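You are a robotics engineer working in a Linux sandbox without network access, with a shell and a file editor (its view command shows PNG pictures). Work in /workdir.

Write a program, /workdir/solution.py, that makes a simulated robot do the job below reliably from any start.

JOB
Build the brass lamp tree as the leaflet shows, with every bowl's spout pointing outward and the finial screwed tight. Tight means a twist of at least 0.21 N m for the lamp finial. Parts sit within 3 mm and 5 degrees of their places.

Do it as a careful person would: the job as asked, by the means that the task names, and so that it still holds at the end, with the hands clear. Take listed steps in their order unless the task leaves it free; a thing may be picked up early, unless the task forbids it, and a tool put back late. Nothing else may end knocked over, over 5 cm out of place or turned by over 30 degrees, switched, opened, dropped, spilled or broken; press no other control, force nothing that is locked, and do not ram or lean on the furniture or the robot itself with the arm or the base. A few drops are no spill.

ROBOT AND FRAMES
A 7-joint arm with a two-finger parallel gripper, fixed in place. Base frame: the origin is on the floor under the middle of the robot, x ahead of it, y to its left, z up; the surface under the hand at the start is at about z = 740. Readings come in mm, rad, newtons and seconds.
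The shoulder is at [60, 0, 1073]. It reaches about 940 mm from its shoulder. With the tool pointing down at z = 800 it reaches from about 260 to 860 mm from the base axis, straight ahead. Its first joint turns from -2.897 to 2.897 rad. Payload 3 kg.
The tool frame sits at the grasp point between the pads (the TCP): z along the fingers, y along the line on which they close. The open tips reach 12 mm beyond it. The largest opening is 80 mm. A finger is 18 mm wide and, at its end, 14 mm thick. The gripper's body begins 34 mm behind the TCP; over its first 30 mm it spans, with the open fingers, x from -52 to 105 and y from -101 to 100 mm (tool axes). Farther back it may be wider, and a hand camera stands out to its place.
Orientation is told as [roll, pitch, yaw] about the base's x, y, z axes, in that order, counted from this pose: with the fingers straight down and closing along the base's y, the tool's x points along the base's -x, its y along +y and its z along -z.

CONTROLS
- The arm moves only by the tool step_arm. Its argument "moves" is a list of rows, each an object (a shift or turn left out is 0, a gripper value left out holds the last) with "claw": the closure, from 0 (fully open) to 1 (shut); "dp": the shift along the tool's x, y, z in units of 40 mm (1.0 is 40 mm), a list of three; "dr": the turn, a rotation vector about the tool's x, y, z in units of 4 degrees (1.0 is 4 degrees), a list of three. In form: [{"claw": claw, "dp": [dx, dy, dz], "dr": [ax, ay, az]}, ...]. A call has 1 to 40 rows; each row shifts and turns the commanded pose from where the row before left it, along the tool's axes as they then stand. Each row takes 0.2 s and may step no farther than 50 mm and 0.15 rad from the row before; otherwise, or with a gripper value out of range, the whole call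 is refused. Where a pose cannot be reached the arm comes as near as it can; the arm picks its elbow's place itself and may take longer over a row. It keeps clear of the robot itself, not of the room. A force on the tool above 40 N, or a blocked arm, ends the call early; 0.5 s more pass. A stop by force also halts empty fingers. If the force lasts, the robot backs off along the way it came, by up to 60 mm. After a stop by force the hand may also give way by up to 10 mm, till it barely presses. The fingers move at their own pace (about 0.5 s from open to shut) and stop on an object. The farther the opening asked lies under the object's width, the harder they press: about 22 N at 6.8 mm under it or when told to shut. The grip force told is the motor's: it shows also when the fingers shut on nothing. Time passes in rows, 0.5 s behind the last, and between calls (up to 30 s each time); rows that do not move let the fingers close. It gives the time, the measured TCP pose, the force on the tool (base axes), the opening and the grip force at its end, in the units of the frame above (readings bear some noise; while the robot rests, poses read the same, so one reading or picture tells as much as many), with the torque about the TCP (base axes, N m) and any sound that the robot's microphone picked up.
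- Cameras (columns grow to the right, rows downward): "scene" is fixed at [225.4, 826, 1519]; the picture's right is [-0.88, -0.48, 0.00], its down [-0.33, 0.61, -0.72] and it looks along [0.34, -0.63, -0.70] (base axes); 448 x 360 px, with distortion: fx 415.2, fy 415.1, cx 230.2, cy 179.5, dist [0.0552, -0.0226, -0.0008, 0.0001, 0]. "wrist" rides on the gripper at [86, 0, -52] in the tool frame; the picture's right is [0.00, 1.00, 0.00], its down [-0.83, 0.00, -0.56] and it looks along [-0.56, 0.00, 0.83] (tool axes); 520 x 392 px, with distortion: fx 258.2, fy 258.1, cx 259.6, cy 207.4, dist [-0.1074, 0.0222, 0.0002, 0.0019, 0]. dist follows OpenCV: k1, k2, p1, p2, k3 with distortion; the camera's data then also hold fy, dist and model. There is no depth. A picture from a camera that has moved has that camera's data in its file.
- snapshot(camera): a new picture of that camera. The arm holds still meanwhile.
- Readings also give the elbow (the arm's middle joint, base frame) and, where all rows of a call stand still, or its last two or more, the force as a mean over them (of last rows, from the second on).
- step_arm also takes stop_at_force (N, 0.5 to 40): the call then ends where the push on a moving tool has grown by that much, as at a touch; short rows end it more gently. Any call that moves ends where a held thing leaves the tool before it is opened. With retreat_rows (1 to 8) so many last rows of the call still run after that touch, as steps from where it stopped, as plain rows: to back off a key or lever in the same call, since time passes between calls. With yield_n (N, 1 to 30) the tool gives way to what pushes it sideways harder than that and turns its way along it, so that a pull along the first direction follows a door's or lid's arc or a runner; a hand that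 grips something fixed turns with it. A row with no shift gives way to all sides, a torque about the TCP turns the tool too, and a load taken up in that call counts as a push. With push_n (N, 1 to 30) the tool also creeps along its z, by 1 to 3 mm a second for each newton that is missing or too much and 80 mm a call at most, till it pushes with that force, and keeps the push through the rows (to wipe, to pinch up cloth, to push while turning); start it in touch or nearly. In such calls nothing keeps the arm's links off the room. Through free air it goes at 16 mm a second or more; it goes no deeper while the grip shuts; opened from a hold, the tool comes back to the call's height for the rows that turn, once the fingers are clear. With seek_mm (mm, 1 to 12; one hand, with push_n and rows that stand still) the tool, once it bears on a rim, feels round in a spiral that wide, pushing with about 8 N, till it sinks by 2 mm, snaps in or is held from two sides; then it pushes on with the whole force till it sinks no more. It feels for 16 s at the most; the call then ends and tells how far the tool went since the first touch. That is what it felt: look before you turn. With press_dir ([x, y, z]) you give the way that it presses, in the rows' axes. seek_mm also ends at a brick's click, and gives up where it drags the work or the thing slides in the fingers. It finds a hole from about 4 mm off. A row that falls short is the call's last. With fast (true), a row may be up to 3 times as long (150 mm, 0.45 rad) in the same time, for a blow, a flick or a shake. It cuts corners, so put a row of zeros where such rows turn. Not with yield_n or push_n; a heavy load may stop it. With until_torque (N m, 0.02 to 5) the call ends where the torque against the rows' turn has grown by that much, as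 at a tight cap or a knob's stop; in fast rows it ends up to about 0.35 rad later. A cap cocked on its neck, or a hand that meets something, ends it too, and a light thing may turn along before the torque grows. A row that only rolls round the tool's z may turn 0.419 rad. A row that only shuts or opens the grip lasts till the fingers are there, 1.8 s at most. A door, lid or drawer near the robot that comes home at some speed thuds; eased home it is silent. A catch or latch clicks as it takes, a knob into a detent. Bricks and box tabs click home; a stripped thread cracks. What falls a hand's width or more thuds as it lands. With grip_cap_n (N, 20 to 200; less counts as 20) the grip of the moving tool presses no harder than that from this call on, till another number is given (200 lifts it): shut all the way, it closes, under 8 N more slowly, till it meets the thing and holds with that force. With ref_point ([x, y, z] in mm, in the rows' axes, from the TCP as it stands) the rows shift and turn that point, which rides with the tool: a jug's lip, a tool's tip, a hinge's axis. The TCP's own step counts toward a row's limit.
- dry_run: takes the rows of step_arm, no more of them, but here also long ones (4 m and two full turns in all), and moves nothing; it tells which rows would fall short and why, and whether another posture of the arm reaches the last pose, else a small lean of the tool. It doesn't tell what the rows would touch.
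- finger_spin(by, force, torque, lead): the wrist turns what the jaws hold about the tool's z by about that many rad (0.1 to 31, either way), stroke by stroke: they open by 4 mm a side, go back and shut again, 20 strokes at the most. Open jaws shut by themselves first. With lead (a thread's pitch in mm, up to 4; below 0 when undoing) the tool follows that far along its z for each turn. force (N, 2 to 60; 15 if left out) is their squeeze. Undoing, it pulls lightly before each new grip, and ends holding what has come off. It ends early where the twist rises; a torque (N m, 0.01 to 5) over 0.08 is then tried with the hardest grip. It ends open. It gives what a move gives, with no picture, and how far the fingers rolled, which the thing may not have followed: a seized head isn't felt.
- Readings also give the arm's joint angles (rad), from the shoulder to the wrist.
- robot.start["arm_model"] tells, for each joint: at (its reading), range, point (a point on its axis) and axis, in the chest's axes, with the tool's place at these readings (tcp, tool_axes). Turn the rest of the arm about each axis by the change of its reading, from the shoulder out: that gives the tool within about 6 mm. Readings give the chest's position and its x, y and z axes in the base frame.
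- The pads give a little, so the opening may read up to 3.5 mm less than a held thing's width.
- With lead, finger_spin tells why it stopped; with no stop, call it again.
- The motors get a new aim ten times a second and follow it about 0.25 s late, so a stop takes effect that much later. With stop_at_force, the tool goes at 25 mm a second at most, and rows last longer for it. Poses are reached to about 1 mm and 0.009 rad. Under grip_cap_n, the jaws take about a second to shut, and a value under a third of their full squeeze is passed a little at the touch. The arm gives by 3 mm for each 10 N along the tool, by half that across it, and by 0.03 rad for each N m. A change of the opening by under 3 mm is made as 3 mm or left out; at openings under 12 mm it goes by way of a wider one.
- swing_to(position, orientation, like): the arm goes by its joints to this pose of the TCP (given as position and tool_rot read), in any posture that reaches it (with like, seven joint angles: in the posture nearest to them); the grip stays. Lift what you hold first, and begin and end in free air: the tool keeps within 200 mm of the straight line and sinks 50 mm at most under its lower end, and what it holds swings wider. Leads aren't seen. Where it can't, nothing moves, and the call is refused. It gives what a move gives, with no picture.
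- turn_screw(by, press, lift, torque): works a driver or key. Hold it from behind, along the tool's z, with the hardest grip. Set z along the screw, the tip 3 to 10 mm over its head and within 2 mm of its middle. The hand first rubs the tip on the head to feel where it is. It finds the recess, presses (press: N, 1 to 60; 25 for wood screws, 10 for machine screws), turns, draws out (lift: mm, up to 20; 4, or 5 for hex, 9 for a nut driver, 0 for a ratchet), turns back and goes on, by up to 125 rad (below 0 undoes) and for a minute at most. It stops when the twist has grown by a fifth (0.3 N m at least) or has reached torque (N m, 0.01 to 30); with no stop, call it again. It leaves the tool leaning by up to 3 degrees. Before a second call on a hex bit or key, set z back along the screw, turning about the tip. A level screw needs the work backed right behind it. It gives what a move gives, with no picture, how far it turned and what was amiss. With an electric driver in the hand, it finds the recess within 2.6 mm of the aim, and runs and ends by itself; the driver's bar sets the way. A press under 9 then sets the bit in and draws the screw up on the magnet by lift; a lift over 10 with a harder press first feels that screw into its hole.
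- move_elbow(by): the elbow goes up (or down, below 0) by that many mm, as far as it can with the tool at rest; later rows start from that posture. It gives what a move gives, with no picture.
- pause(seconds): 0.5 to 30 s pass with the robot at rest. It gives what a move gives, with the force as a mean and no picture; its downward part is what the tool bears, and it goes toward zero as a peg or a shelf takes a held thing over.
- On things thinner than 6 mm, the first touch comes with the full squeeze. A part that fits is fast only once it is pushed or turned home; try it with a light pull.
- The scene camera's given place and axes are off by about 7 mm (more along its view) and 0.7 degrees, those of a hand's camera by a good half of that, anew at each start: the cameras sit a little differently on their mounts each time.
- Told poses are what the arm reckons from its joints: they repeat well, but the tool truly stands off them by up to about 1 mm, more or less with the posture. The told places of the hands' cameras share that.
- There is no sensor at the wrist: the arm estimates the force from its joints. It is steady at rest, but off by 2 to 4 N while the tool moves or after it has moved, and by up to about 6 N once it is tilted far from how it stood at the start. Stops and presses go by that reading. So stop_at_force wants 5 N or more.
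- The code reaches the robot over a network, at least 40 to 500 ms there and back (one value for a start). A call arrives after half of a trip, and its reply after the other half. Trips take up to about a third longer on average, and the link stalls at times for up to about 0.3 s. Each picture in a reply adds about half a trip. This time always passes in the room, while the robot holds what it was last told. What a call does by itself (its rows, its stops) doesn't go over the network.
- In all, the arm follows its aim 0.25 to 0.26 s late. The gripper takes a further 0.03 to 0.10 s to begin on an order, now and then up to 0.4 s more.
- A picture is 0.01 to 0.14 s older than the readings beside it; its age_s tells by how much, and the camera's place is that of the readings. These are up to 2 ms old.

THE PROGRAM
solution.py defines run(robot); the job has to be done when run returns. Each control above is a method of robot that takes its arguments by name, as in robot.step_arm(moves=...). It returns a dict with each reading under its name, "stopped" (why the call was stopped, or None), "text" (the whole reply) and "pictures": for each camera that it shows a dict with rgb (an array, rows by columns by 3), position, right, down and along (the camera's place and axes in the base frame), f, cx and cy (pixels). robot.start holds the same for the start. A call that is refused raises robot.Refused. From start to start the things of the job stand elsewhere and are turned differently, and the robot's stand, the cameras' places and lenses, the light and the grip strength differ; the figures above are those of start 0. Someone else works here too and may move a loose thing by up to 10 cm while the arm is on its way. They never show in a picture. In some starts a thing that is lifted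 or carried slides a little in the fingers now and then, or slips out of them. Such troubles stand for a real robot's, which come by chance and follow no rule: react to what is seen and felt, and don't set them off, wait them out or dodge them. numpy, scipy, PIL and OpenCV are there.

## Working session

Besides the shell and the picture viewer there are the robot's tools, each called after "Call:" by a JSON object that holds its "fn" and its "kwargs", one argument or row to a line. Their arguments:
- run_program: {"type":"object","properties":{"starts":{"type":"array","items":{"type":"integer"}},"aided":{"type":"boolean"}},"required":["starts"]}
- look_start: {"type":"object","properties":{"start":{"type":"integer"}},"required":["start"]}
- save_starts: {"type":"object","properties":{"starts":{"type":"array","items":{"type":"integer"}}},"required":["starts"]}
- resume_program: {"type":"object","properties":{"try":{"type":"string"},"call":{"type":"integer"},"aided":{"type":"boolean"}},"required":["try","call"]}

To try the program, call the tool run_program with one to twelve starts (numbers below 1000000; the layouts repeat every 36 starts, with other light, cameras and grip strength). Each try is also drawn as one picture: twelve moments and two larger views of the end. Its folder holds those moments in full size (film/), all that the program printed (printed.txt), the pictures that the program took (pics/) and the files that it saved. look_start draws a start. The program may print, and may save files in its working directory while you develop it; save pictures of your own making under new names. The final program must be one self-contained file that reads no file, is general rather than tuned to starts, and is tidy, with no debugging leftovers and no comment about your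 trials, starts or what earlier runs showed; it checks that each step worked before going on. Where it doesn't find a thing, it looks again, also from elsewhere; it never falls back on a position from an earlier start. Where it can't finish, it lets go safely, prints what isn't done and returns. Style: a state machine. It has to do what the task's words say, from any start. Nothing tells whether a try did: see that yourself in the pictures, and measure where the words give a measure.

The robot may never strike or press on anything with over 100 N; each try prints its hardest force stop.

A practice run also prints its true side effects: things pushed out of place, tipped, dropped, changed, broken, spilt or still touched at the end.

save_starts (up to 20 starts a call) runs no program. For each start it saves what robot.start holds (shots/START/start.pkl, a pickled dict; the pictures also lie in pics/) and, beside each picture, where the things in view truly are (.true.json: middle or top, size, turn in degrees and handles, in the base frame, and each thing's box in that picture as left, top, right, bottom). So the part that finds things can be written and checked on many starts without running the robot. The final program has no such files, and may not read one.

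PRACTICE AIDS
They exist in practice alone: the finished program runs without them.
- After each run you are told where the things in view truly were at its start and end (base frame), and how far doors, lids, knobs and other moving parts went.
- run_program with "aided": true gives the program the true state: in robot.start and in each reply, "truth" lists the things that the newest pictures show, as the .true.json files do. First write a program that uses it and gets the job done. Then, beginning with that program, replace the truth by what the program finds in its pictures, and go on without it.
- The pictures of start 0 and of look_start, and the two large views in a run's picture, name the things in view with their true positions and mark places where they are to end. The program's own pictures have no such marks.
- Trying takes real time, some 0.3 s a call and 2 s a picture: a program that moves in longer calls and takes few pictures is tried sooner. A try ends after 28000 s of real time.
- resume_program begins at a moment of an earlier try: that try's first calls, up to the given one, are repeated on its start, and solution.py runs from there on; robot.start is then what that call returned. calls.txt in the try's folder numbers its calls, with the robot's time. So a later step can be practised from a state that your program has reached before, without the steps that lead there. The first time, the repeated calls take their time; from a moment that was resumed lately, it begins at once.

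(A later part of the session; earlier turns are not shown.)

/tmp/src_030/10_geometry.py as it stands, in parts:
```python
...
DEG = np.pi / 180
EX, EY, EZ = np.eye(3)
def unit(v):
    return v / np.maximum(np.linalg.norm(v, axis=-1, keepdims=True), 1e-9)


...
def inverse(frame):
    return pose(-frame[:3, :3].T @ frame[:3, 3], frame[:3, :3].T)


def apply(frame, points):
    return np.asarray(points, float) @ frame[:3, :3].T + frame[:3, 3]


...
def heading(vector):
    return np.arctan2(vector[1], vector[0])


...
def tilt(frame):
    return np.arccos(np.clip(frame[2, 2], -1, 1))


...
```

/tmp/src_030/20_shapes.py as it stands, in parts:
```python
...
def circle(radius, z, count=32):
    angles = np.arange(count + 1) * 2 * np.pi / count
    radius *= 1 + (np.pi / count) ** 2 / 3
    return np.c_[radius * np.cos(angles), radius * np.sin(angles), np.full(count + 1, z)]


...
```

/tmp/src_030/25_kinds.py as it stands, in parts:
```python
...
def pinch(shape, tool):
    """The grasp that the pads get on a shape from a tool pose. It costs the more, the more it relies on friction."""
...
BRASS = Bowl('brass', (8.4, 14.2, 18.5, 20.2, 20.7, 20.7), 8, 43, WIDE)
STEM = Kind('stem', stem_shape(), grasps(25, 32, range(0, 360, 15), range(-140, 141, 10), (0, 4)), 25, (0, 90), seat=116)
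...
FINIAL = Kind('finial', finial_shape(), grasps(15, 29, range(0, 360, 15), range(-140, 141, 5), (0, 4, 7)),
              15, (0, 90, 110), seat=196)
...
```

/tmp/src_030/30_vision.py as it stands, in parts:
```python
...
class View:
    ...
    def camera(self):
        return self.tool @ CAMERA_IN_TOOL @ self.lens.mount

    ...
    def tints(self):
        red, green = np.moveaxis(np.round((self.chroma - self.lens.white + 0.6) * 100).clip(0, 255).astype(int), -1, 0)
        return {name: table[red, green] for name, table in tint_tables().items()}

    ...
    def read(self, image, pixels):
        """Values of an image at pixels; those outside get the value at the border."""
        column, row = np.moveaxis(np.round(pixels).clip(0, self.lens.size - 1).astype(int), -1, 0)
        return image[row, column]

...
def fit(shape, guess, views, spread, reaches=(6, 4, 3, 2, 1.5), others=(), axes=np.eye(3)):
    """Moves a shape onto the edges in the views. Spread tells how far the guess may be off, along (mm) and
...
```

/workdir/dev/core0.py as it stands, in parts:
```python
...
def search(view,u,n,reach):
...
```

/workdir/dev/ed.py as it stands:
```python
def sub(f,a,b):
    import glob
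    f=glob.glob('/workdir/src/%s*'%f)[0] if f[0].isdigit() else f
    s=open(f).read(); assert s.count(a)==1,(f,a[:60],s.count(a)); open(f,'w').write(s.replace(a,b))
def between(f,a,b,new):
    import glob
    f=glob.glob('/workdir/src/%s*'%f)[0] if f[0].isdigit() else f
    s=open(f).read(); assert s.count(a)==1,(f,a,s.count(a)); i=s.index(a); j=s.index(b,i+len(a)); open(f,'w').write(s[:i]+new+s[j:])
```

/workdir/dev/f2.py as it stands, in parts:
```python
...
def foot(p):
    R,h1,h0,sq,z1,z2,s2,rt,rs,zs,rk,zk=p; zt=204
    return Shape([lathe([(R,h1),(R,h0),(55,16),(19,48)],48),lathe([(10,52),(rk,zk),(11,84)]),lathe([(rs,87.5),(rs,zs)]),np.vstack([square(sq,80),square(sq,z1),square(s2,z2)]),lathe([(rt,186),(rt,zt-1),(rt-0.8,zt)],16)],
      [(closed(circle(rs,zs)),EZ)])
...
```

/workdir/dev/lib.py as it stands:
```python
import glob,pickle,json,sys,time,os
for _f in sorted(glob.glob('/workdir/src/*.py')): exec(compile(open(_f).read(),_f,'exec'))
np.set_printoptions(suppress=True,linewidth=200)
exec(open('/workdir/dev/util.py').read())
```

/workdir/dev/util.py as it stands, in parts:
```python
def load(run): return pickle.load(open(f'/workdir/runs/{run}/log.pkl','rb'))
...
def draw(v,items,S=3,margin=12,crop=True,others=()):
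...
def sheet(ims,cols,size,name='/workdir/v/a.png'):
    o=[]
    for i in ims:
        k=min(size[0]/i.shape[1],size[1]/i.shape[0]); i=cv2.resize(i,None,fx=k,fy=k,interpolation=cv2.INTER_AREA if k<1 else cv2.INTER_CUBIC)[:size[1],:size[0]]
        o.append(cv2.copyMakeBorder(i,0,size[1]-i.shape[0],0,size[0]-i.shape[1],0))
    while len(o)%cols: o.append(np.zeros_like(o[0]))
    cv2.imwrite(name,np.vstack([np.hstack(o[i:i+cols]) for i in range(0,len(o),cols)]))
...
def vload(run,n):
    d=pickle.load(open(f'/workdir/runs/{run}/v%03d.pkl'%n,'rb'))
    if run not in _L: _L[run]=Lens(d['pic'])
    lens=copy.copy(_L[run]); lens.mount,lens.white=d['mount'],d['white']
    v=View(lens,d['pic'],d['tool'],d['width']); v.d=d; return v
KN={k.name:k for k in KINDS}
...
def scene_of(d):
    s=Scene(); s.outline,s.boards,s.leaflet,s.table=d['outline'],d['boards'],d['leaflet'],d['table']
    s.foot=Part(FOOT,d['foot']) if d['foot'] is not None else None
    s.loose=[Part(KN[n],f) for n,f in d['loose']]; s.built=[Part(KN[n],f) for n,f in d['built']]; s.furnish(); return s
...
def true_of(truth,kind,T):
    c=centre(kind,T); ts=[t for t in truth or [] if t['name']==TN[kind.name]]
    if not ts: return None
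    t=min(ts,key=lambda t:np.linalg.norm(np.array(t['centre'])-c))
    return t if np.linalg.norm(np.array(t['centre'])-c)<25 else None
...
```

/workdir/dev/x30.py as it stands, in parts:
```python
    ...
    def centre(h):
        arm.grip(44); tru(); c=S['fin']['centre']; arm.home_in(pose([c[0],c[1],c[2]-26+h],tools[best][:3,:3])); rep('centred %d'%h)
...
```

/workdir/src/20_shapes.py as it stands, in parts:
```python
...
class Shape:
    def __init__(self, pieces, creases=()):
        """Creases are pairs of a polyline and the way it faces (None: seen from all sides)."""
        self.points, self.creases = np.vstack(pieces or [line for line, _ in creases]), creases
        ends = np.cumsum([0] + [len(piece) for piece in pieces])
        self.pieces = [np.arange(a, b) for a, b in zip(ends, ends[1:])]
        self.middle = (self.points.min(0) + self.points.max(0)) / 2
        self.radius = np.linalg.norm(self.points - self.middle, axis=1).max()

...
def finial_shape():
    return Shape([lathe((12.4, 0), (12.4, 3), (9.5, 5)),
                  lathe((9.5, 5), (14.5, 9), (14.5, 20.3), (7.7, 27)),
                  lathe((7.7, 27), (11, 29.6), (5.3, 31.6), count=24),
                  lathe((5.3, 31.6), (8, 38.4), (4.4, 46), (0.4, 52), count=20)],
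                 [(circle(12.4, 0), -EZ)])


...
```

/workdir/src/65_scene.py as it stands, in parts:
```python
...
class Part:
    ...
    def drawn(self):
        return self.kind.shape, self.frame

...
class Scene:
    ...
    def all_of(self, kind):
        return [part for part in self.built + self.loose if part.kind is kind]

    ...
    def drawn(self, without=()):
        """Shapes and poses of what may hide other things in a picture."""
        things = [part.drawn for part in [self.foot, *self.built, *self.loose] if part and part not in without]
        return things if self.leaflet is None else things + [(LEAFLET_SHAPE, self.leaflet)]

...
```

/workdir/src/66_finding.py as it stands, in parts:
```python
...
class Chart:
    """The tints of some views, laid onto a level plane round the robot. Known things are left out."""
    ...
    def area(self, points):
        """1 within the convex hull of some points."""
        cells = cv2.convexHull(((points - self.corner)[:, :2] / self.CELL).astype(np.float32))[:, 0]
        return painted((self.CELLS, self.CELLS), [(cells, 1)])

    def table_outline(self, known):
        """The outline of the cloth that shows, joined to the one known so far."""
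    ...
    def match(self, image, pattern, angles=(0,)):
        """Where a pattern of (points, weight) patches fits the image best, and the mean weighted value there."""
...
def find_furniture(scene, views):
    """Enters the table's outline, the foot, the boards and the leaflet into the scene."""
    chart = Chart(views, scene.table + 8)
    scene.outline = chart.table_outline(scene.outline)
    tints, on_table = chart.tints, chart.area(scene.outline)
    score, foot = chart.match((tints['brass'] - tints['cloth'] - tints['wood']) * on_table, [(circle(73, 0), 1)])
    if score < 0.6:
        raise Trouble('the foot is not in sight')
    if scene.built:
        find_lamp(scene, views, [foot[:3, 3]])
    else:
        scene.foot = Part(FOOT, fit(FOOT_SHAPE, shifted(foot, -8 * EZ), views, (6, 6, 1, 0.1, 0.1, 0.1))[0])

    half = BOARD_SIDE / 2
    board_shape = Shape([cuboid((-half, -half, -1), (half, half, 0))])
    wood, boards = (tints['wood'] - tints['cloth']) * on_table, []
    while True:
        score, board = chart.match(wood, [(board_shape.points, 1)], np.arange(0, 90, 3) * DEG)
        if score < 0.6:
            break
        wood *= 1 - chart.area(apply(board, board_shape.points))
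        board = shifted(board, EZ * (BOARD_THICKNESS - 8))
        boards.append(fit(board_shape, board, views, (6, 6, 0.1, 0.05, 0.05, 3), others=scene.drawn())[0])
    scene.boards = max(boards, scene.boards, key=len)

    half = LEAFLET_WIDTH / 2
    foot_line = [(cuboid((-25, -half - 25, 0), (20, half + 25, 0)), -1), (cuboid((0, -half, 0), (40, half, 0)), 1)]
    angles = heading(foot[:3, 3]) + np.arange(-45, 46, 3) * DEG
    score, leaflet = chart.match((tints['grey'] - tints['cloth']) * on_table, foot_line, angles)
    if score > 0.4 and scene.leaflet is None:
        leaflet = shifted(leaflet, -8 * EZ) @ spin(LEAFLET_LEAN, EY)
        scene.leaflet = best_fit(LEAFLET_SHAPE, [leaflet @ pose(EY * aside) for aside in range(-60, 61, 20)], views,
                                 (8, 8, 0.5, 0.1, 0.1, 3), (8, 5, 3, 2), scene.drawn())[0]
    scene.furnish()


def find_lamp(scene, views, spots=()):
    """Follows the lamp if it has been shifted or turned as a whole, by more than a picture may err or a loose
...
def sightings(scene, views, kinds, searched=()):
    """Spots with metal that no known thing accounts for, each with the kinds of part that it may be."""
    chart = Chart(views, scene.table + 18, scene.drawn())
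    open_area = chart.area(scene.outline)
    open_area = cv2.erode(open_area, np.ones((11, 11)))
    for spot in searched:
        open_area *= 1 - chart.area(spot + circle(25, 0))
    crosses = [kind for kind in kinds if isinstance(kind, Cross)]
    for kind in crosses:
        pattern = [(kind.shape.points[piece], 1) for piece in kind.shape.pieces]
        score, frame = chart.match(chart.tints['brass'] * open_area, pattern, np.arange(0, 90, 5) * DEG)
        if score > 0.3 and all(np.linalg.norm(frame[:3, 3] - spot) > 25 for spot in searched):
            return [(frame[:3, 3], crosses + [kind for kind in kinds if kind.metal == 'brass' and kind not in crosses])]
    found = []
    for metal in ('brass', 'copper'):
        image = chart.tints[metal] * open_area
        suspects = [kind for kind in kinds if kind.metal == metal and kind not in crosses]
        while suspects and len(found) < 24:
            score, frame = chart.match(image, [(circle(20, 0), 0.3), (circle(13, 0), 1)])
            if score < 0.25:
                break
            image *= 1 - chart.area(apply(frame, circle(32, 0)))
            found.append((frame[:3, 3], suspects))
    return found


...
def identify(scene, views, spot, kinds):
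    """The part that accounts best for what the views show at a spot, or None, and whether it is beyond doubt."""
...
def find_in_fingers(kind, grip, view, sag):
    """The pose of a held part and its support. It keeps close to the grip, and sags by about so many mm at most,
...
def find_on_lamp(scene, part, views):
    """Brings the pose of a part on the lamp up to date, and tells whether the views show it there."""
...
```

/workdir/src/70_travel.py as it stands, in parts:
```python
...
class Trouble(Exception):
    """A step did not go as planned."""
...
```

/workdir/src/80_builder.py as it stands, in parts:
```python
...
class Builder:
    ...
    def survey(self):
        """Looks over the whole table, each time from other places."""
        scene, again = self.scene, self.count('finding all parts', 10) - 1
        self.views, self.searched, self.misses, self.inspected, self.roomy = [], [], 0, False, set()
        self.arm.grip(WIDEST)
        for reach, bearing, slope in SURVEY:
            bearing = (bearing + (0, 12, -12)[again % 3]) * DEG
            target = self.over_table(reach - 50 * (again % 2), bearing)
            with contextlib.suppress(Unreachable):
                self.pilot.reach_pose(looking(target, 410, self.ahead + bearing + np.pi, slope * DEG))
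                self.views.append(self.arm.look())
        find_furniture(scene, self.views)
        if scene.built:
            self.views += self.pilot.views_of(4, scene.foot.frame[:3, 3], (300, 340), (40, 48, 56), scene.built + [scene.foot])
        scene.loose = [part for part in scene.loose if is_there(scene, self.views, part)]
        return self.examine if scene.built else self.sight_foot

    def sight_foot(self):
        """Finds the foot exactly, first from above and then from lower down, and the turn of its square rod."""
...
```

```bash
cd /workdir/dev; cat > n2.py <<'E'
# in-hand fit vs truth; usage: n2.py KIND [minrun]
exec(open('lib.py').read())
items=[i for i in pickle.load(open('inhand.pkl','rb')) if i[2].startswith(sys.argv[1]) and int(i[0][:3])>=int(sys.argv[2])]
part=int(os.environ.get('P',0)); N=int(os.environ.get('N',1))
E=[]
for run,n,name,state in items[part::N]:
    v=vload(run,n); kind=KN[name]; grip=v.d['held'][1]
    if v.width<2: continue
    g=v.tool@grip
    t=true_of(v.d['truth'],kind,g)
    if t is None: continue
    c=np.array(t['centre'],float)
    f,s=find_in_fingers(kind,grip,v,2 if state=='aim' else 0.7)
    e0=centre(kind,g)-c; e1=centre(kind,f)-c
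    look=np.degrees(np.arccos(unit(apply(inverse(g),v.camera[:3,3])-kind.shape.middle)[2]))
    E.append((np.linalg.norm(e0),np.linalg.norm(e1),s,look))
    if max(E[-1][:2])>2.5 or s<0.4: print(run,n,state,'look %.0f'%look,'guess',e0.round(1),'fit',e1.round(1),'s%.2f'%s,'tilt %.0f/%.0f/%s'%(tilt(g)/DEG,tilt(f)/DEG,t.get('tilt',0)),'w%.1f'%v.width)
E=np.array(E); print(len(E),'median',np.median(E,0).round(2),'look<15:',(E[:,3]<15).sum(),np.median(E[E[:,3]<15],0).round(2) if (E[:,3]<15).any() else '')
E
(P=0 N=2 python3 n2.py finial 24 > /tmp/o0 &  P=1 N=2 python3 n2.py finial 24 > /tmp/o1; wait); cat /tmp/o0 /tmp/o1
```

```text
025_start0 247 pick look 124 guess [ 0.   0.5 -3. ] fit [-0.7 -1.   0.2] s0.67 tilt 96/89/90 w28.3
025_start5 158 pick look 128 guess [ 0.5  0.1 -2.2] fit [-0.   0.2 -2.7] s0.60 tilt 115/109/109 w28.1
029_start106 116 aim look 117 guess [ 1.4 -0.2  3.4] fit [ 0.9 -0.3  0. ] s0.63 tilt 0/3/5 w28.0
029_start83 160 pick look 62 guess [12.6 -1.7  6.2] fit [12.7 -2.1  6.3] s0.13 tilt 87/87/112 w30.1
030_start137 55 pick look 143 guess [ 2.5  3.7 -0.4] fit [ 2.   0.  -0.4] s0.62 tilt 107/108/110 w30.6
031_start140 135 pick look 5 guess [ 0.1 -0.2 -0.2] fit [ 0.1 -0.3  0.1] s0.39 tilt 90/90/90 w28.1
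031_start171 138 pick look 11 guess [ 0.9 -0.6  0.4] fit [-5.1 -2.2 -5. ] s0.43 tilt 90/91/90 w28.1
031_start171 140 aim look 7 guess [ -1.3  -3.5 -17.4] fit [ -1.3  -3.6 -17.5] s0.70 tilt 0/0/5 w28.1
100 median [  0.98   0.96   0.63 119.32] look<15: 3 [1.14 7.53 0.43 7.39]
025_start5 159 aim look 122 guess [2.4 2.1 1.3] fit [2.4 2.1 1.3] s0.55 tilt 0/0/0 w28.1
029_start94 44 pick look 164 guess [1.3 0.7 1.5] fit [2.4 0.6 0.8] s0.73 tilt 108/108/110 w28.3
031_start171 139 aim look 14 guess [-0.8 -5.2 -5.3] fit [ -0.5  -4.8 -17.2] s0.71 tilt 0/5/1 w28.1
99 median [  1.07   1.1    0.61 119.02] look<15: 2 [ 4.33 10.07  0.57  9.38]
```

```bash
cd /workdir; python3 - <<'E'
exec(open('dev/ed.py').read())
sub('20',"[(circle(12.4, 0), -EZ)])","[(circle(12.4, 0), -EZ), (circle(11, 29.6), EZ)])")
E
cd dev; (P=0 N=2 python3 n2.py finial 24 > /tmp/o0 &  P=1 N=2 python3 n2.py finial 24 > /tmp/o1; wait); cat /tmp/o0 /tmp/o1;  (P=0 N=2 python3 n2.py stem 24 > /tmp/o0 &  P=1 N=2 python3 n2.py stem 24 > /tmp/o1; wait); cat /tmp/o0 /tmp/o1
```

```text
025_start0 247 pick look 124 guess [ 0.   0.5 -3. ] fit [-0.7 -1.   0.2] s0.67 tilt 96/89/90 w28.3
025_start5 158 pick look 128 guess [ 0.5  0.1 -2.2] fit [-0.   0.2 -2.7] s0.60 tilt 115/109/109 w28.1
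029_start106 116 aim look 117 guess [ 1.4 -0.2  3.4] fit [ 0.9 -0.3  0. ] s0.63 tilt 0/3/5 w28.0
029_start83 160 pick look 62 guess [12.6 -1.7  6.2] fit [12.8 -1.8  6.4] s0.15 tilt 87/87/112 w30.1
030_start137 55 pick look 143 guess [ 2.5  3.7 -0.4] fit [ 2.   0.  -0.4] s0.62 tilt 107/108/110 w30.6
031_start171 140 aim look 7 guess [ -1.3  -3.5 -17.4] fit [ -1.4  -3.6 -17.2] s0.53 tilt 0/0/5 w28.1
100 median [  0.98   0.96   0.62 119.32] look<15: 3 [1.14 1.21 0.46 7.39]
025_start5 159 aim look 122 guess [2.4 2.1 1.3] fit [2.4 2.1 1.3] s0.55 tilt 0/0/0 w28.1
029_start94 44 pick look 164 guess [1.3 0.7 1.5] fit [2.4 0.6 0.8] s0.73 tilt 108/108/110 w28.3
031_start171 139 aim look 14 guess [-0.8 -5.2 -5.3] fit [ -0.8  -4.6 -16.2] s0.53 tilt 0/6/1 w28.1
99 median [  1.07   1.1    0.61 119.02] look<15: 2 [4.33 9.48 0.54 9.38]
026_start9 87 aim look 16 guess [-1.  -0.   2.4] fit [-0.7  0.2 -0.4] s0.58 tilt 0/1/1 w31.2
49 median [ 0.73  0.68  0.66 18.78] look<15: 13 [0.56 0.68 0.66 7.75]
49 median [ 0.74  0.7   0.66 18.5 ] look<15: 14 [0.92 1.   0.57 8.08]
```

```bash
cd /workdir/dev; cat > /tmp/t2.py <<'E'
exec(open('lib.py').read())
def test(run,n0,ns):
    g0=vload(run,n0).d['held'][1]
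    for n in ns:
        v=vload(run,n); g=v.tool@g0; t=true_of(v.d['truth'],FINIAL,g); c=np.array(t['centre'],float)
        f,s=find_in_fingers(FINIAL,g0,v,2)
        f1,s1=fit(FINIAL.shape, g, [v], (0.7, 0.7, 2, 1, 1, 1.5), (5, 4, 3, 2, 1.5))
        print(run,n,(centre(FINIAL,g)-c).round(1),(centre(FINIAL,f)-c).round(1),'%.2f'%s,'near %.2f'%s1, pinch(FINIAL.shape,inverse(f)@v.tool).width)
for extra in ([],[(circle(8,38.4),0.165*EZ)]):
    FINIAL.shape.creases+=extra
    test('031_start171',138,(138,139,140))
    test('031_start140',135,(135,136,137))
E
python3 /tmp/t2.py
```

```text
031_start171 138 [ 0.9 -0.6  0.4] [ 1.  -0.2  0.7] 0.46 near 0.46 30.0
031_start171 139 [-0.3  0.2  0.9] [0.1 0.5 1.5] 0.52 near 0.52 30.0
031_start171 140 [-0.8  0.1  1. ] [-0.3  0.3  1.8] 0.49 near 0.49 30.0
031_start140 135 [ 0.1 -0.2 -0.2] [ 0.4 -0.8  0.2] 0.44 near 0.44 30.0
031_start140 136 [-0.3  0.4  0.9] [0.1 0.6 2. ] 0.54 near 0.54 30.0Traceback (most recent call last):
  File "/tmp/t2.py", line 12, in <module>
    test('031_start140',135,(135,136,137))
    ~~~~^^^^^^^^^^^^^^^^^^^^^^^^^^^^^^^^^^
  File "/tmp/t2.py", line 5, in test
    v=vload(run,n); g=v.tool@g0; t=true_of(v.d['truth'],FINIAL,g); c=np.array(t['centre'],float)
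                                                                              ~^^^^^^^^^^
TypeError: 'NoneType' object is not subscriptable
```

```bash
cd /workdir/dev; sed -i 's/(135,136,137)/(135,136)/' /tmp/t2.py; cat >> /tmp/t2.py <<'E'
    v=vload('031_start171',140); print('wrong pose support',fit(FINIAL.shape, v.tool@v.d['held'][1], [v], (0.7, 0.7, 2, 1, 1, 1.5), (5, 4, 3, 2, 1.5))[1])
E
python3 /tmp/t2.py; grep -h "choose.*finial.*lamp" ../runs/0{29,30,31}*/log.txt | awk '{print $9,$10,$11,$12,$13,$14,$15,$16,$17,$18}' | sort | head -50
```

```text
031_start171 138 [ 0.9 -0.6  0.4] [ 1.  -0.2  0.7] 0.46 near 0.46 30.0
031_start171 139 [-0.3  0.2  0.9] [0.1 0.5 1.5] 0.52 near 0.52 30.0
031_start171 140 [-0.8  0.1  1. ] [-0.3  0.3  1.8] 0.49 near 0.49 30.0
031_start140 135 [ 0.1 -0.2 -0.2] [ 0.4 -0.8  0.2] 0.44 near 0.44 30.0
031_start140 136 [-0.3  0.4  0.9] [0.1 0.6 2. ] 0.54 near 0.54 30.0
wrong pose support 0.5328396461899195
031_start171 138 [ 0.9 -0.6  0.4] [ 1.3 -0.1  0.7] 0.49 near 0.49 30.0
031_start171 139 [-0.3  0.2  0.9] [0.1 0.5 1.5] 0.56 near 0.56 30.0
031_start171 140 [-0.8  0.1  1. ] [-0.3  0.2  1.7] 0.55 near 0.55 30.0
031_start140 135 [ 0.1 -0.2 -0.2] [ 0.4 -0.9  0.2] 0.46 near 0.46 30.0
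031_start140 136 [-0.3  0.4  0.9] [0.1 0.6 2. ] 0.60 near 0.60 30.0
wrong pose support 0.40683704084025557
751.5 y-39.4 t86.6@-39] cost 1.8 L21/0 w29 own 0.6 to
752.9 y59.8 t88.9@60] cost 1.8 L28/0 w29 own 0.6 to
753.3 y-18.9 t89.4@-19] cost 1.6 L34/0 w29 own 0.6 to
753.6 y-39.9 t88.7@-40] cost 1.5 L33/0 w29 own 0.6 to
753.6 y62.5 t88.1@63] cost 1.5 L43/0 w29 own 0.6 to
753.7 y-60.2 t88.3@-60] cost 1.6 L33/0 w29 own 0.6 to
753.7 y-60.7 t89.0@-61] cost 1.5 L39/0 w29 own 0.6 to
753.8 y0.9 t88.9@1] cost 1.5 L33/0 w29 own 0.6 to
754.0 y-3.3 t88.8@-3] cost 2.0 L23/0 w29 own 0.6 to
754.0 y59.7 t89.4@60] cost 1.6 L49/0 w29 own 0.6 to
754.1 y-40.5 t89.8@-40] cost 1.6 L49/0 w29 own 0.6 to
754.2 y99.8 t88.5@100] cost 1.7 L48/0 w29 own 0.6 to
754.3 y-20.9 t89.1@-21] cost 1.6 L44/0 w29 own 0.6 to
754.3 y-39.8 t89.1@-40] cost 1.6 L44/0 w29 own 0.6 to
754.3 y39.6 t90.0@40] cost 1.5 L34/0 w29 own 0.6 to
754.3 y58.7 t89.4@59] cost 1.7 L39/0 w29 own 0.6 to
754.5 y79.2 t89.2@79] cost 1.7 L34/0 w29 own 0.6 to
754.8 y-160.3 t90.8@20] cost 1.9 L-25/0 w29 own 0.6 to
759.3 y140.2 t108.4@-40] cost 1.8 L48/0 w29 own 0.6 to
759.5 y142.8 t108.2@-37] cost 1.9 L48/0 w29 own 0.6 to
761.0 y122.6 t108.7@-57] cost 1.7 L48/0 w29 own 0.3 to
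761.0 y132.6 t108.5@-47] cost 1.8 L48/0 w29 own 0.6 to
761.2 y-70.6 t110.4@109] cost 3.1 L45/0 w29 own 0.6 to
761.3 y120.3 t112.4@-60] cost 2.0 L47/0 w29 own 0.6 to
769.7 y143.8 t89.4@144] cost 1.7 L24/0 w29 own 0.6 to
769.7 y144.0 t89.4@144] cost 1.7 L24/0 w29 own 0.6 to
769.9 y-75.4 t89.1@-75] cost 1.8 L-29/0 w29 own 0.6 to
770.1 y100.6 t89.9@101] cost 1.7 L24/0 w29 own 0.6 to
770.4 y-75.0 t89.7@-75] cost 1.7 L49/0 w29 own 0.6 to
775.4 y-6.4 t108.3@174] cost 2.3 L43/0 w29 own 0.6 to
776.1 y-173.8 t108.4@6] cost 2.1 L43/0 w29 own 0.6 to
776.6 y-173.2 t108.0@7] cost 1.9 L42/0 w29 own 0.6 to
```

```bash
cd /workdir; python3 - <<'E'
exec(open('dev/ed.py').read())
sub('20',"[(circle(12.4, 0), -EZ), (circle(11, 29.6), EZ)])","[(circle(12.4, 0), -EZ), (circle(11, 29.6), EZ), (circle(8, 38.4), EZ / 6)])")
sub('20','''"""Creases are pairs of a polyline and the way it faces (None: seen from all sides)."""''','''"""Creases are pairs of a polyline and the way it faces (None: seen from all sides).
        The shorter that vector, the more squarely the line has to be looked at."""''')
sub('66','''    if score < 0.6:
        raise Trouble('the foot is not in sight')
    if scene.built:
        find_lamp(scene, views, [foot[:3, 3]])
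    else:
''','''    if scene.built:
        find_lamp(scene, views, [foot[:3, 3]])
    elif score < 0.5:
        raise Trouble('the foot is not in sight')
    else:
''')
sub('66',"angles = heading(foot[:3, 3]) + np.arange(-45, 46, 3) * DEG","angles = heading(scene.foot.middle) + np.arange(-45, 46, 3) * DEG")
E
cd dev; cat > /tmp/t3.py <<'E'
exec(open('lib.py').read())
import re
runs=sorted(glob.glob('/workdir/runs/0[23][901]_start*'))
for run in runs[int(sys.argv[1])::2]:
    run=os.path.basename(run)
    if int(run[:3])<29: continue
    m=re.search(r'survey v(\d+)-(\d+)',open(f'/workdir/runs/{run}/log.txt').read())
    vs=[vload(run,n) for n in range(int(m[1]),int(m[2])+1)]
    chart=Chart(vs,748); out=chart.table_outline(np.zeros((0,3))); t=chart.tints
    im=(t['brass']-t['cloth']-t['wood'])*chart.area(out)
    s,f=chart.match(im,[(circle(73,0),1)])
    s2,_=chart.match(im*(1-chart.area(apply(f,circle(110,0)))),[(circle(73,0),1)])
    print(run,'%.2f second %.2f'%(s,s2),end=' | ')
E
(python3 /tmp/t3.py 0 > /tmp/o0 & python3 /tmp/t3.py 1 > /tmp/o1; wait); cat /tmp/o0 /tmp/o1
```

```text
029_start105 0.75 second 0.00 | 029_start75 0.86 second 0.00 | 029_start80 0.79 second 0.00 | 029_start86 0.86 second 0.00 | 029_start88 0.79 second 0.00 | 029_start97 0.81 second 0.00 | 030_start114 0.84 second 0.00 | 030_start125 0.85 second 0.00 | 030_start127 0.81 second 0.00 | 030_start131 0.79 second 0.02 | 030_start134 0.83 second 0.00 | 030_start136 0.80 second 0.00 | 031_start109 0.88 second 0.00 | 031_start133 0.79 second 0.00 | 031_start139 0.63 second 0.00 | 031_start143 0.84 second 0.00 | 031_start171 0.83 second 0.00 | 029_start106 0.82 second 0.00 | 029_start79 0.83 second 0.00 | 029_start83 0.77 second 0.00 | 029_start87 0.85 second 0.00 | 029_start94 0.83 second 0.00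 | 029_start99 0.83 second 0.00 | 030_start118 0.84 second 0.00 | 030_start126 0.78 second 0.00 | 030_start128 0.84 second 0.00 | 030_start132 0.78 second 0.00 | 030_start135 0.81 second 0.00 | 030_start137 0.78 second 0.00 | 031_start129 0.85 second 0.00 | 031_start138 0.79 second 0.00 | 031_start140 0.84 second 0.00 | 031_start161 0.81 second 0.00 | 
```

```bash
cd /workdir; sed -i 's/elif score < 0.5:/elif score < 0.35:/' src/66_finding.py; cd dev; cat > /tmp/t4.py <<'E'
exec(open('lib.py').read())
ims=[]
for run,ns in (('031_start139',(4,8)),('029_start105',(4,8))):
  for n in ns:
    v=vload(run,n); t=v.tints; print(run,v.lens.white)
    col=sum(t[k][...,None]*np.array(c) for k,c in dict(cloth=(255,80,0),grey=(128,128,128),wood=(0,255,0),brass=(0,255,255),copper=(0,0,255)).items())
    ims+=[draw(v,[],1,crop=False),col.astype(np.uint8)]
sheet(ims,4,(480,360))
E
python3 /tmp/t4.py
```

```text
031_start139 [-0.10362434 -0.01653624]
031_start139 [-0.10362434 -0.01653624]
029_start105 [ 0.00286055 -0.02904129]
029_start105 [ 0.00286055 -0.02904129]
```

View /workdir/v/a.png

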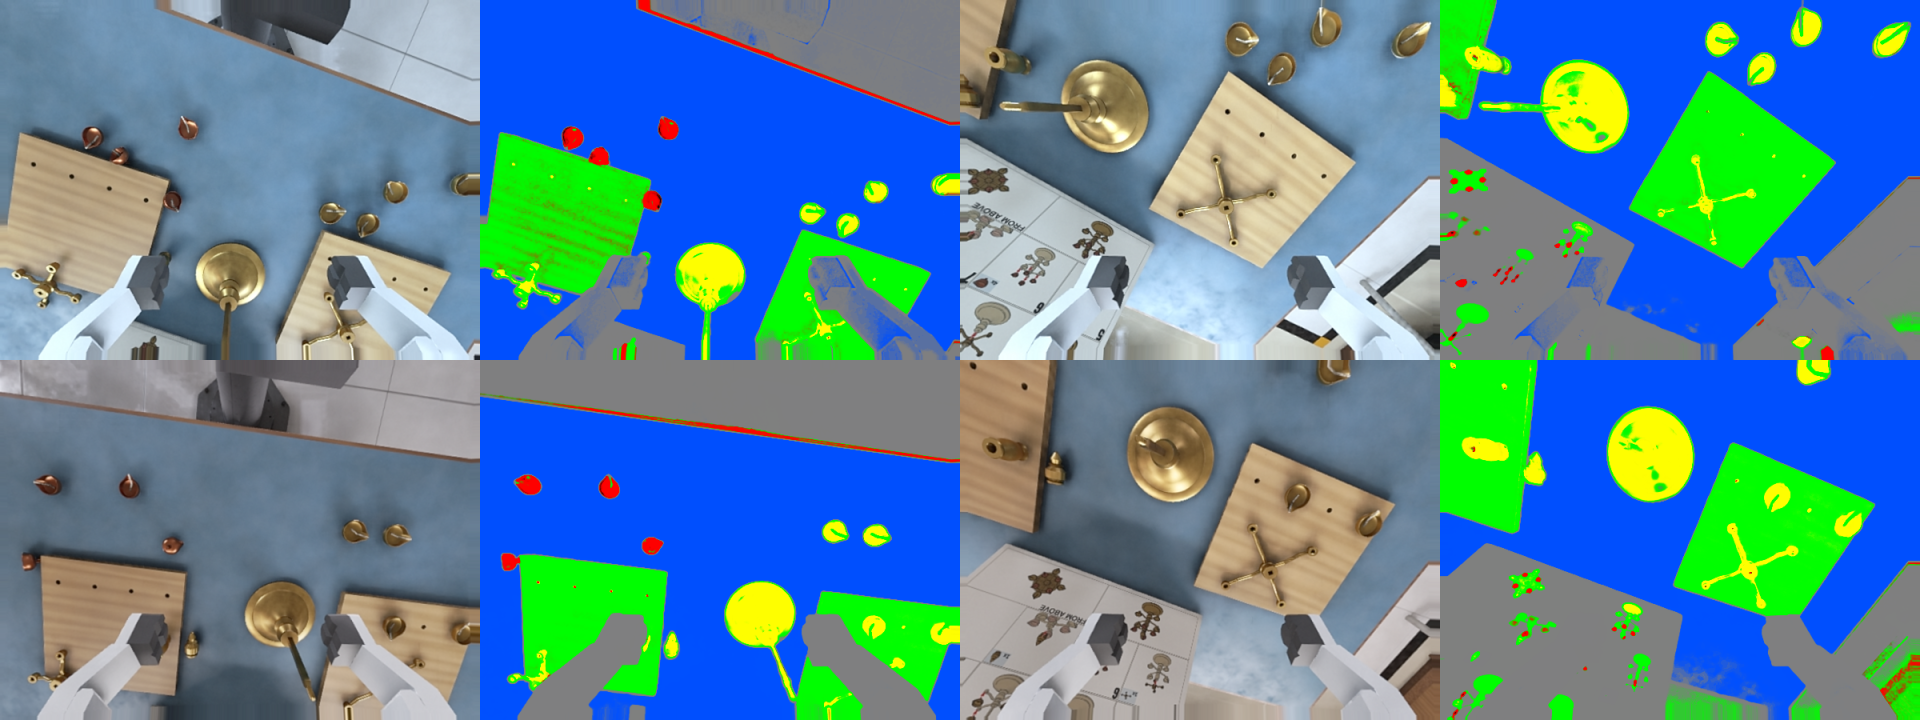

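```bash
cd /workdir/dev; cat > /tmp/t3.py <<'E'
exec(open('lib.py').read())
import re
runs=sorted(glob.glob('/workdir/runs/0[23][0-9]_start*'))
for run in runs[int(sys.argv[1])::2]:
    run=os.path.basename(run)
    if int(run[:3])<28: continue
    try:
        log=open(f'/workdir/runs/{run}/log.txt').read()
        m=re.search(r'survey v(\d+)-(\d+)',log)
        st=min(glob.glob(f'/workdir/runs/{run}/state_*.pkl'),key=lambda f:int(re.search(r'state_(\d+)',f)[1]))
    except Exception: continue
    vs=[vload(run,n) for n in range(int(m[1]),int(m[2])+1)]
    sc=scene_of(pickle.load(open(st,'rb'))); loose=sc.loose; sc.loose=[]
    chart=Chart(vs,sc.table+18,sc.drawn()); area=chart.area(sc.outline)
    out=[]
    for p in loose:
        im=chart.tints[p.kind.metal]*area
        if isinstance(p.kind,Cross):
            pat=[(p.kind.shape.points[piece], 1) for piece in p.kind.shape.pieces]
            s,f=chart.match(im*chart.area(p.middle+circle(130,0)),pat,np.arange(0,90,5)*DEG)
            rest=im.copy()
            for q in loose:
                if isinstance(q.kind,Cross): rest*=1-chart.area(q.middle+circle(q.kind.span+25,0))
            out.append('%s %.2f/%.2f'%(p.kind.name[0],s,chart.match(rest,pat,np.arange(0,90,5)*DEG)[0]))
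    small=[chart.match(chart.tints[p.kind.metal]*chart.area(p.middle+circle(30,0)),[(circle(20,0),0.3),(circle(13,0),1)])[0] for p in loose if not isinstance(p.kind,Cross)]
    print(run,*sorted(out),'small min %.2f'%min(small),len(loose))
E
(python3 /tmp/t3.py 0 > /tmp/o0 & python3 /tmp/t3.py 1 > /tmp/o1; wait); cat /tmp/o0 /tmp/o1 | sort -k3 | column -c 200
```

```text
bash: column: command not found
```

```bash
cat /tmp/o0 /tmp/o1 | sort -k3 | paste - - | cut -c1-150
```

```text
031_start139 n 0.38/0.29 w 0.50/0.29 small min 0.53 12	030_start126 n 0.42/0.28 w 0.65/0.22 small min 0.71 12
031_start109 n 0.49/0.30 w 0.67/0.27 small min 0.00 12	029_start88 n 0.52/0.35 w 0.71/0.35 small min 0.70 12
029_start87 n 0.53/0.29 w 0.77/0.30 small min 0.68 12	030_start114 n 0.53/0.30 w 0.80/0.29 small min 0.69 12
029_start75 n 0.54/0.62 w 0.78/0.56 small min 0.72 12	029_start83 n 0.55/0.77 w 0.64/0.64 small min 0.73 12
029_start94 n 0.56/0.27 w 0.40/0.26 small min 0.68 12	030_start132 n 0.57/0.27 w 0.63/0.21 small min 0.68 12
030_start131 n 0.61/0.35 w 0.67/0.30 small min 0.72 12	029_start86 n 0.61/0.38 w 0.67/0.28 small min 0.70 12
030_start134 n 0.62/0.30 w 0.74/0.27 small min 0.66 12	030_start135 n 0.63/0.28 w 0.73/0.27 small min 0.71 12
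029_start97 n 0.63/0.31 w 0.74/0.32 small min 0.69 12	029_start79 n 0.64/0.30 w 0.67/0.31 small min 0.67 12
031_start133 n 0.64/0.31 w 0.68/0.31 small min 0.69 12	030_start136 n 0.65/0.26 w 0.65/0.27 small min 0.68 12
031_start171 n 0.65/0.28 w 0.76/0.28 small min 0.73 12	031_start138 n 0.66/0.28 w 0.64/0.22 small min 0.68 12
029_start105 n 0.66/0.35 w 0.75/0.28 small min 0.70 12	029_start99 n 0.68/0.28 w 0.74/0.27 small min 0.72 12
031_start143 n 0.68/0.35 w 0.76/0.31 small min 0.01 12	030_start137 n 0.68/0.79 w 0.63/0.63 small min 0.61 12
030_start127 n 0.71/0.28 w 0.55/0.22 small min 0.67 12	029_start106 n 0.73/0.28 w 0.74/0.22 small min 0.72 12
029_start80 n 0.76/0.33 w 0.74/0.31 small min 0.71 12	031_start140 n 0.80/0.29 w 0.77/0.24 small min 0.71 12
030_start125 n 0.83/0.25 w 0.67/0.19 small min 0.65 12	031_start129 n 0.83/0.27 w 0.69/0.26 small min 0.68 12
031_start161 n 0.84/0.24 w 0.60/0.19 small min 0.64 12	030_start128 n 0.84/0.25 w 0.71/0.26 small min 0.69 12
030_start118 n 0.87/0.25 w 0.72/0.24 small min 0.46 12	
```

```bash
cd /workdir; sed -i 's/if score > 0.3 and all(np.linalg.norm(frame/if score > 0.22 and all(np.linalg.norm(frame/' src/66_finding.py; cd dev; cat > /tmp/t5.py <<'E'
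exec(open('lib.py').read())
import re
full=list(FINIAL.shape.creases)
R=[];Q=[];S=[]
for run in sorted(glob.glob('/workdir/runs/0[23][901]_start*'))[int(sys.argv[1])::2]:
    run=os.path.basename(run)
    if int(run[:3])<29: continue
    log=open(f'/workdir/runs/{run}/log.txt').read()
    for m in list(re.finditer(r'check_finial v(\d+)-(\d+)',log))[:2]:
        vs=[vload(run,n) for n in range(int(m[1]),int(m[2])+1)]; row=[]
        for cr in full[:1],full:
            FINIAL.shape.creases=cr
            sc=scene_of(vs[0].d['scene']); f=sc.all_of(FINIAL)[0]; find_lamp(sc,vs); ok=find_on_lamp(sc,f,vs)
            t=true_of(vs[0].d['truth'],FINIAL,f.frame) or true_of(vs[1].d['truth'],FINIAL,f.frame)
            if t: row+=[f.support*ok,(centre(FINIAL,f.frame)-t['centre'])[2]]
        if len(row)==4: R.append(row)
    for m in list(re.finditer(r'screw v(\d+)-(\d+)',log))[:1]:
        v=vload(run,int(m[1])); row=[]
        for cr in full[:1],full:
            FINIAL.shape.creases=cr
            sc=scene_of(v.d['scene']); f=sc.all_of(FINIAL)[0]
            fr,s=fit(FINIAL.shape, f.frame, [v], (2, 2, 0.2, 0.1, 0.1, 0.1), others=sc.drawn([f]))
            row+=[s,np.linalg.norm((fr-f.frame)[:2,3])]
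        S.append(row)
    for m in list(re.finditer(r'examine v(\d+)-(\d+) cpu\d+ finial',log))[:1]:
        vs=[vload(run,n) for n in range(int(m[1]),int(m[2])+1)]; row=[]
        t=[t for v in vs for t in v.d['truth'] if 'finial' in t['name']][-1]
        for cr in full[:1],full:
            FINIAL.shape.creases=cr
            sc=scene_of(vs[0].d['scene']); p,sure=identify(sc,vs,np.array(t['centre'])+[3,3,0],[BRASS,STEM,FINIAL])
            row+=[p.support*(p.kind is FINIAL),np.linalg.norm(centre(FINIAL,p.frame)-t['centre']),tilt(p.frame)/DEG-t.get('tilt',0)]
        Q.append(row+[t.get('tilt',0)])
for n,A in (('lamp',R),('screw',S)):
    A=np.array(A); print(n,len(A),'mean',A.mean(0).round(2),'min',A.min(0).round(2),'max',A.max(0).round(2))
print(np.round(Q,2))
E
(python3 /tmp/t5.py 0 > /tmp/o0 & python3 /tmp/t5.py 1 > /tmp/o1; wait); cat /tmp/o0 /tmp/o1
```

```text
lamp 24 mean [0.62 0.13 0.58 0.33] min [ 0.54 -0.6   0.51 -0.16] max [0.74 0.96 0.68 0.96]
screw 12 mean [0.6  0.68 0.54 0.61] min [0.48 0.34 0.46 0.32] max [0.68 1.04 0.61 0.95]
[[  0.59   1.08  -0.12   0.59   1.08  -0.12  90.  ]
 [  0.53   0.4   -0.51   0.51   0.29  -0.14  90.  ]
 [  0.5    1.19  -1.19   0.48   1.21  -1.34  90.  ]
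 [  0.56   1.14  -1.95   0.56   1.14  -1.95  90.  ]
 [  0.48   2.22  -3.16   0.48   2.22  -3.16 109.  ]
 [  0.62   0.4   -1.01   0.62   0.4   -1.01 110.  ]
 [  0.42   0.55  -1.25   0.39   0.59  -1.39 109.  ]
 [  0.48   1.29  -1.33   0.42   1.12  -0.98  90.  ]
 [  0.47   0.34  -1.47   0.41   0.35  -1.59 110.  ]
 [  0.7    0.44  -0.19   0.66   0.41  -0.07  90.  ]
 [  0.61   1.47  -0.73   0.61   1.47  -0.72 109.  ]
 [  0.52   0.49  -1.27   0.5    0.48  -1.26  90.  ]
 [  0.32   0.93  -0.13   0.3    0.83  -0.51 110.  ]
 [  0.58   0.81  -1.14   0.58   0.81  -1.14 110.  ]
 [  0.64   1.78  -2.16   0.6    1.48  -0.12  90.  ]
 [  0.46   0.73  -1.16   0.46   0.73  -1.16  90.  ]
 [  0.47   0.74  -1.68   0.42   0.67  -1.35 110.  ]]
lamp 30 mean [ 0.61 -0.01  0.57  0.12] min [ 0.53 -0.97  0.49 -0.87] max [0.72 1.29 0.68 1.14]
screw 15 mean [0.58 0.86 0.51 0.77] min [0.48 0.18 0.44 0.21] max [0.71 1.59 0.63 1.34]
[[  0.53   0.5   -1.76   0.55   0.53  -0.44  90.  ]
 [  0.54   2.27  -0.85   0.51   2.35  -0.73  90.  ]
 [  0.54   0.94   3.02   0.51   0.86   2.22 109.  ]
 [  0.46   1.16  -0.22   0.49   1.29   0.17  90.  ]
 [  0.6    2.07  -1.11   0.6    2.07  -1.11 110.  ]
 [  0.44   0.21  -1.7    0.43   0.26  -1.36 110.  ]
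 [  0.56   0.32   0.15   0.55   0.41   0.72  90.  ]
 [  0.51   1.68  -1.18   0.51   2.02  -0.06  90.  ]
 [  0.54   1.23  -1.63   0.53   0.65  -0.44  90.  ]
 [  0.49   1.52  -1.53   0.45   1.5   -1.05  90.  ]
 [  0.53   0.4   -0.78   0.48   0.42  -0.67 110.  ]
 [  0.35   0.78  -1.08   0.35   0.78  -1.08 109.  ]
 [  0.54   1.29  -1.37   0.54   1.29  -1.37  90.  ]
 [  0.47   0.28  -0.08   0.47   0.28  -0.08  90.  ]
 [  0.61   0.57  -0.29   0.61   0.57  -0.29  90.  ]
 [  0.5    1.1   -1.12   0.44   1.15  -1.25  90.  ]]
```

```bash
cd /workdir; python3 - <<'E'
exec(open('dev/ed.py').read())
sub('20',"(circle(11, 29.6), EZ),","(circle(11, 29.6), EZ / 6),")
E
cd dev; sed -i 's/^for extra in .*/for extra in ([],):/' /tmp/t2.py; python3 /tmp/t2.py; (python3 /tmp/t5.py 0 > /tmp/o0 & python3 /tmp/t5.py 1 > /tmp/o1; wait); grep -h "mean" /tmp/o0 /tmp/o1; cat /tmp/o0 /tmp/o1 | grep -v mean | tr -d '[]' | awk '{d=$4-$1; if (d<-0.015||d>0.015||$4<0.42) print}'; grep -n "examine.*finial.*s0.3" ../runs/0{29,30,31}*/log.txt | cut -c1-150
```

```text
031_start171 138 [ 0.9 -0.6  0.4] [ 1.3 -0.1  0.7] 0.49 near 0.49 30.0
031_start171 139 [-0.3  0.2  0.9] [0.1 0.5 1.5] 0.56 near 0.56 30.0
031_start171 140 [-0.8  0.1  1. ] [-0.3  0.2  1.7] 0.55 near 0.55 30.0
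031_start140 135 [ 0.1 -0.2 -0.2] [ 0.4 -0.9  0.2] 0.46 near 0.46 30.0
031_start140 136 [-0.3  0.4  0.9] [0.1 0.6 2. ] 0.60 near 0.60 30.0
wrong pose support 0.40683704084025557
lamp 24 mean [0.62 0.13 0.62 0.13] min [ 0.54 -0.6   0.54 -0.6 ] max [0.74 0.96 0.74 0.96]
screw 12 mean [0.6  0.68 0.6  0.68] min [0.48 0.34 0.48 0.34] max [0.68 1.04 0.68 1.04]
lamp 30 mean [ 0.61 -0.01  0.61 -0.01] min [ 0.53 -0.97  0.53 -0.97] max [0.72 1.29 0.72 1.29]
screw 15 mean [0.58 0.86 0.58 0.86] min [0.48 0.18 0.48 0.18] max [0.71 1.59 0.71 1.59]
   0.32   0.93  -0.13   0.32   0.93  -0.13 110.  
   0.35   0.78  -1.08   0.35   0.78  -1.08 109.  
../runs/030_start137/log.txt:18: 266 c127 examine v43-45 cpu9 finial [816.7 -53.2 759.5 y-169.6 t107.9@10] s0.35
../runs/031_start109/log.txt:18: 240 c104 examine v35-37 cpu18 finial [669.7 -30.0 761.7 y43.2 t109.9@-137] s0.33
../runs/031_start109/log.txt:40: 539 c237 examine v73-75 cpu4 finial [658.9 -36.9 761.0 y79.6 t108.8@-100] s0.39
../runs/031_start109/log.txt:53: 676 c307 examine v92-94 cpu5 finial [655.5 -34.9 760.3 y81.1 t109.0@-99] s0.33
```

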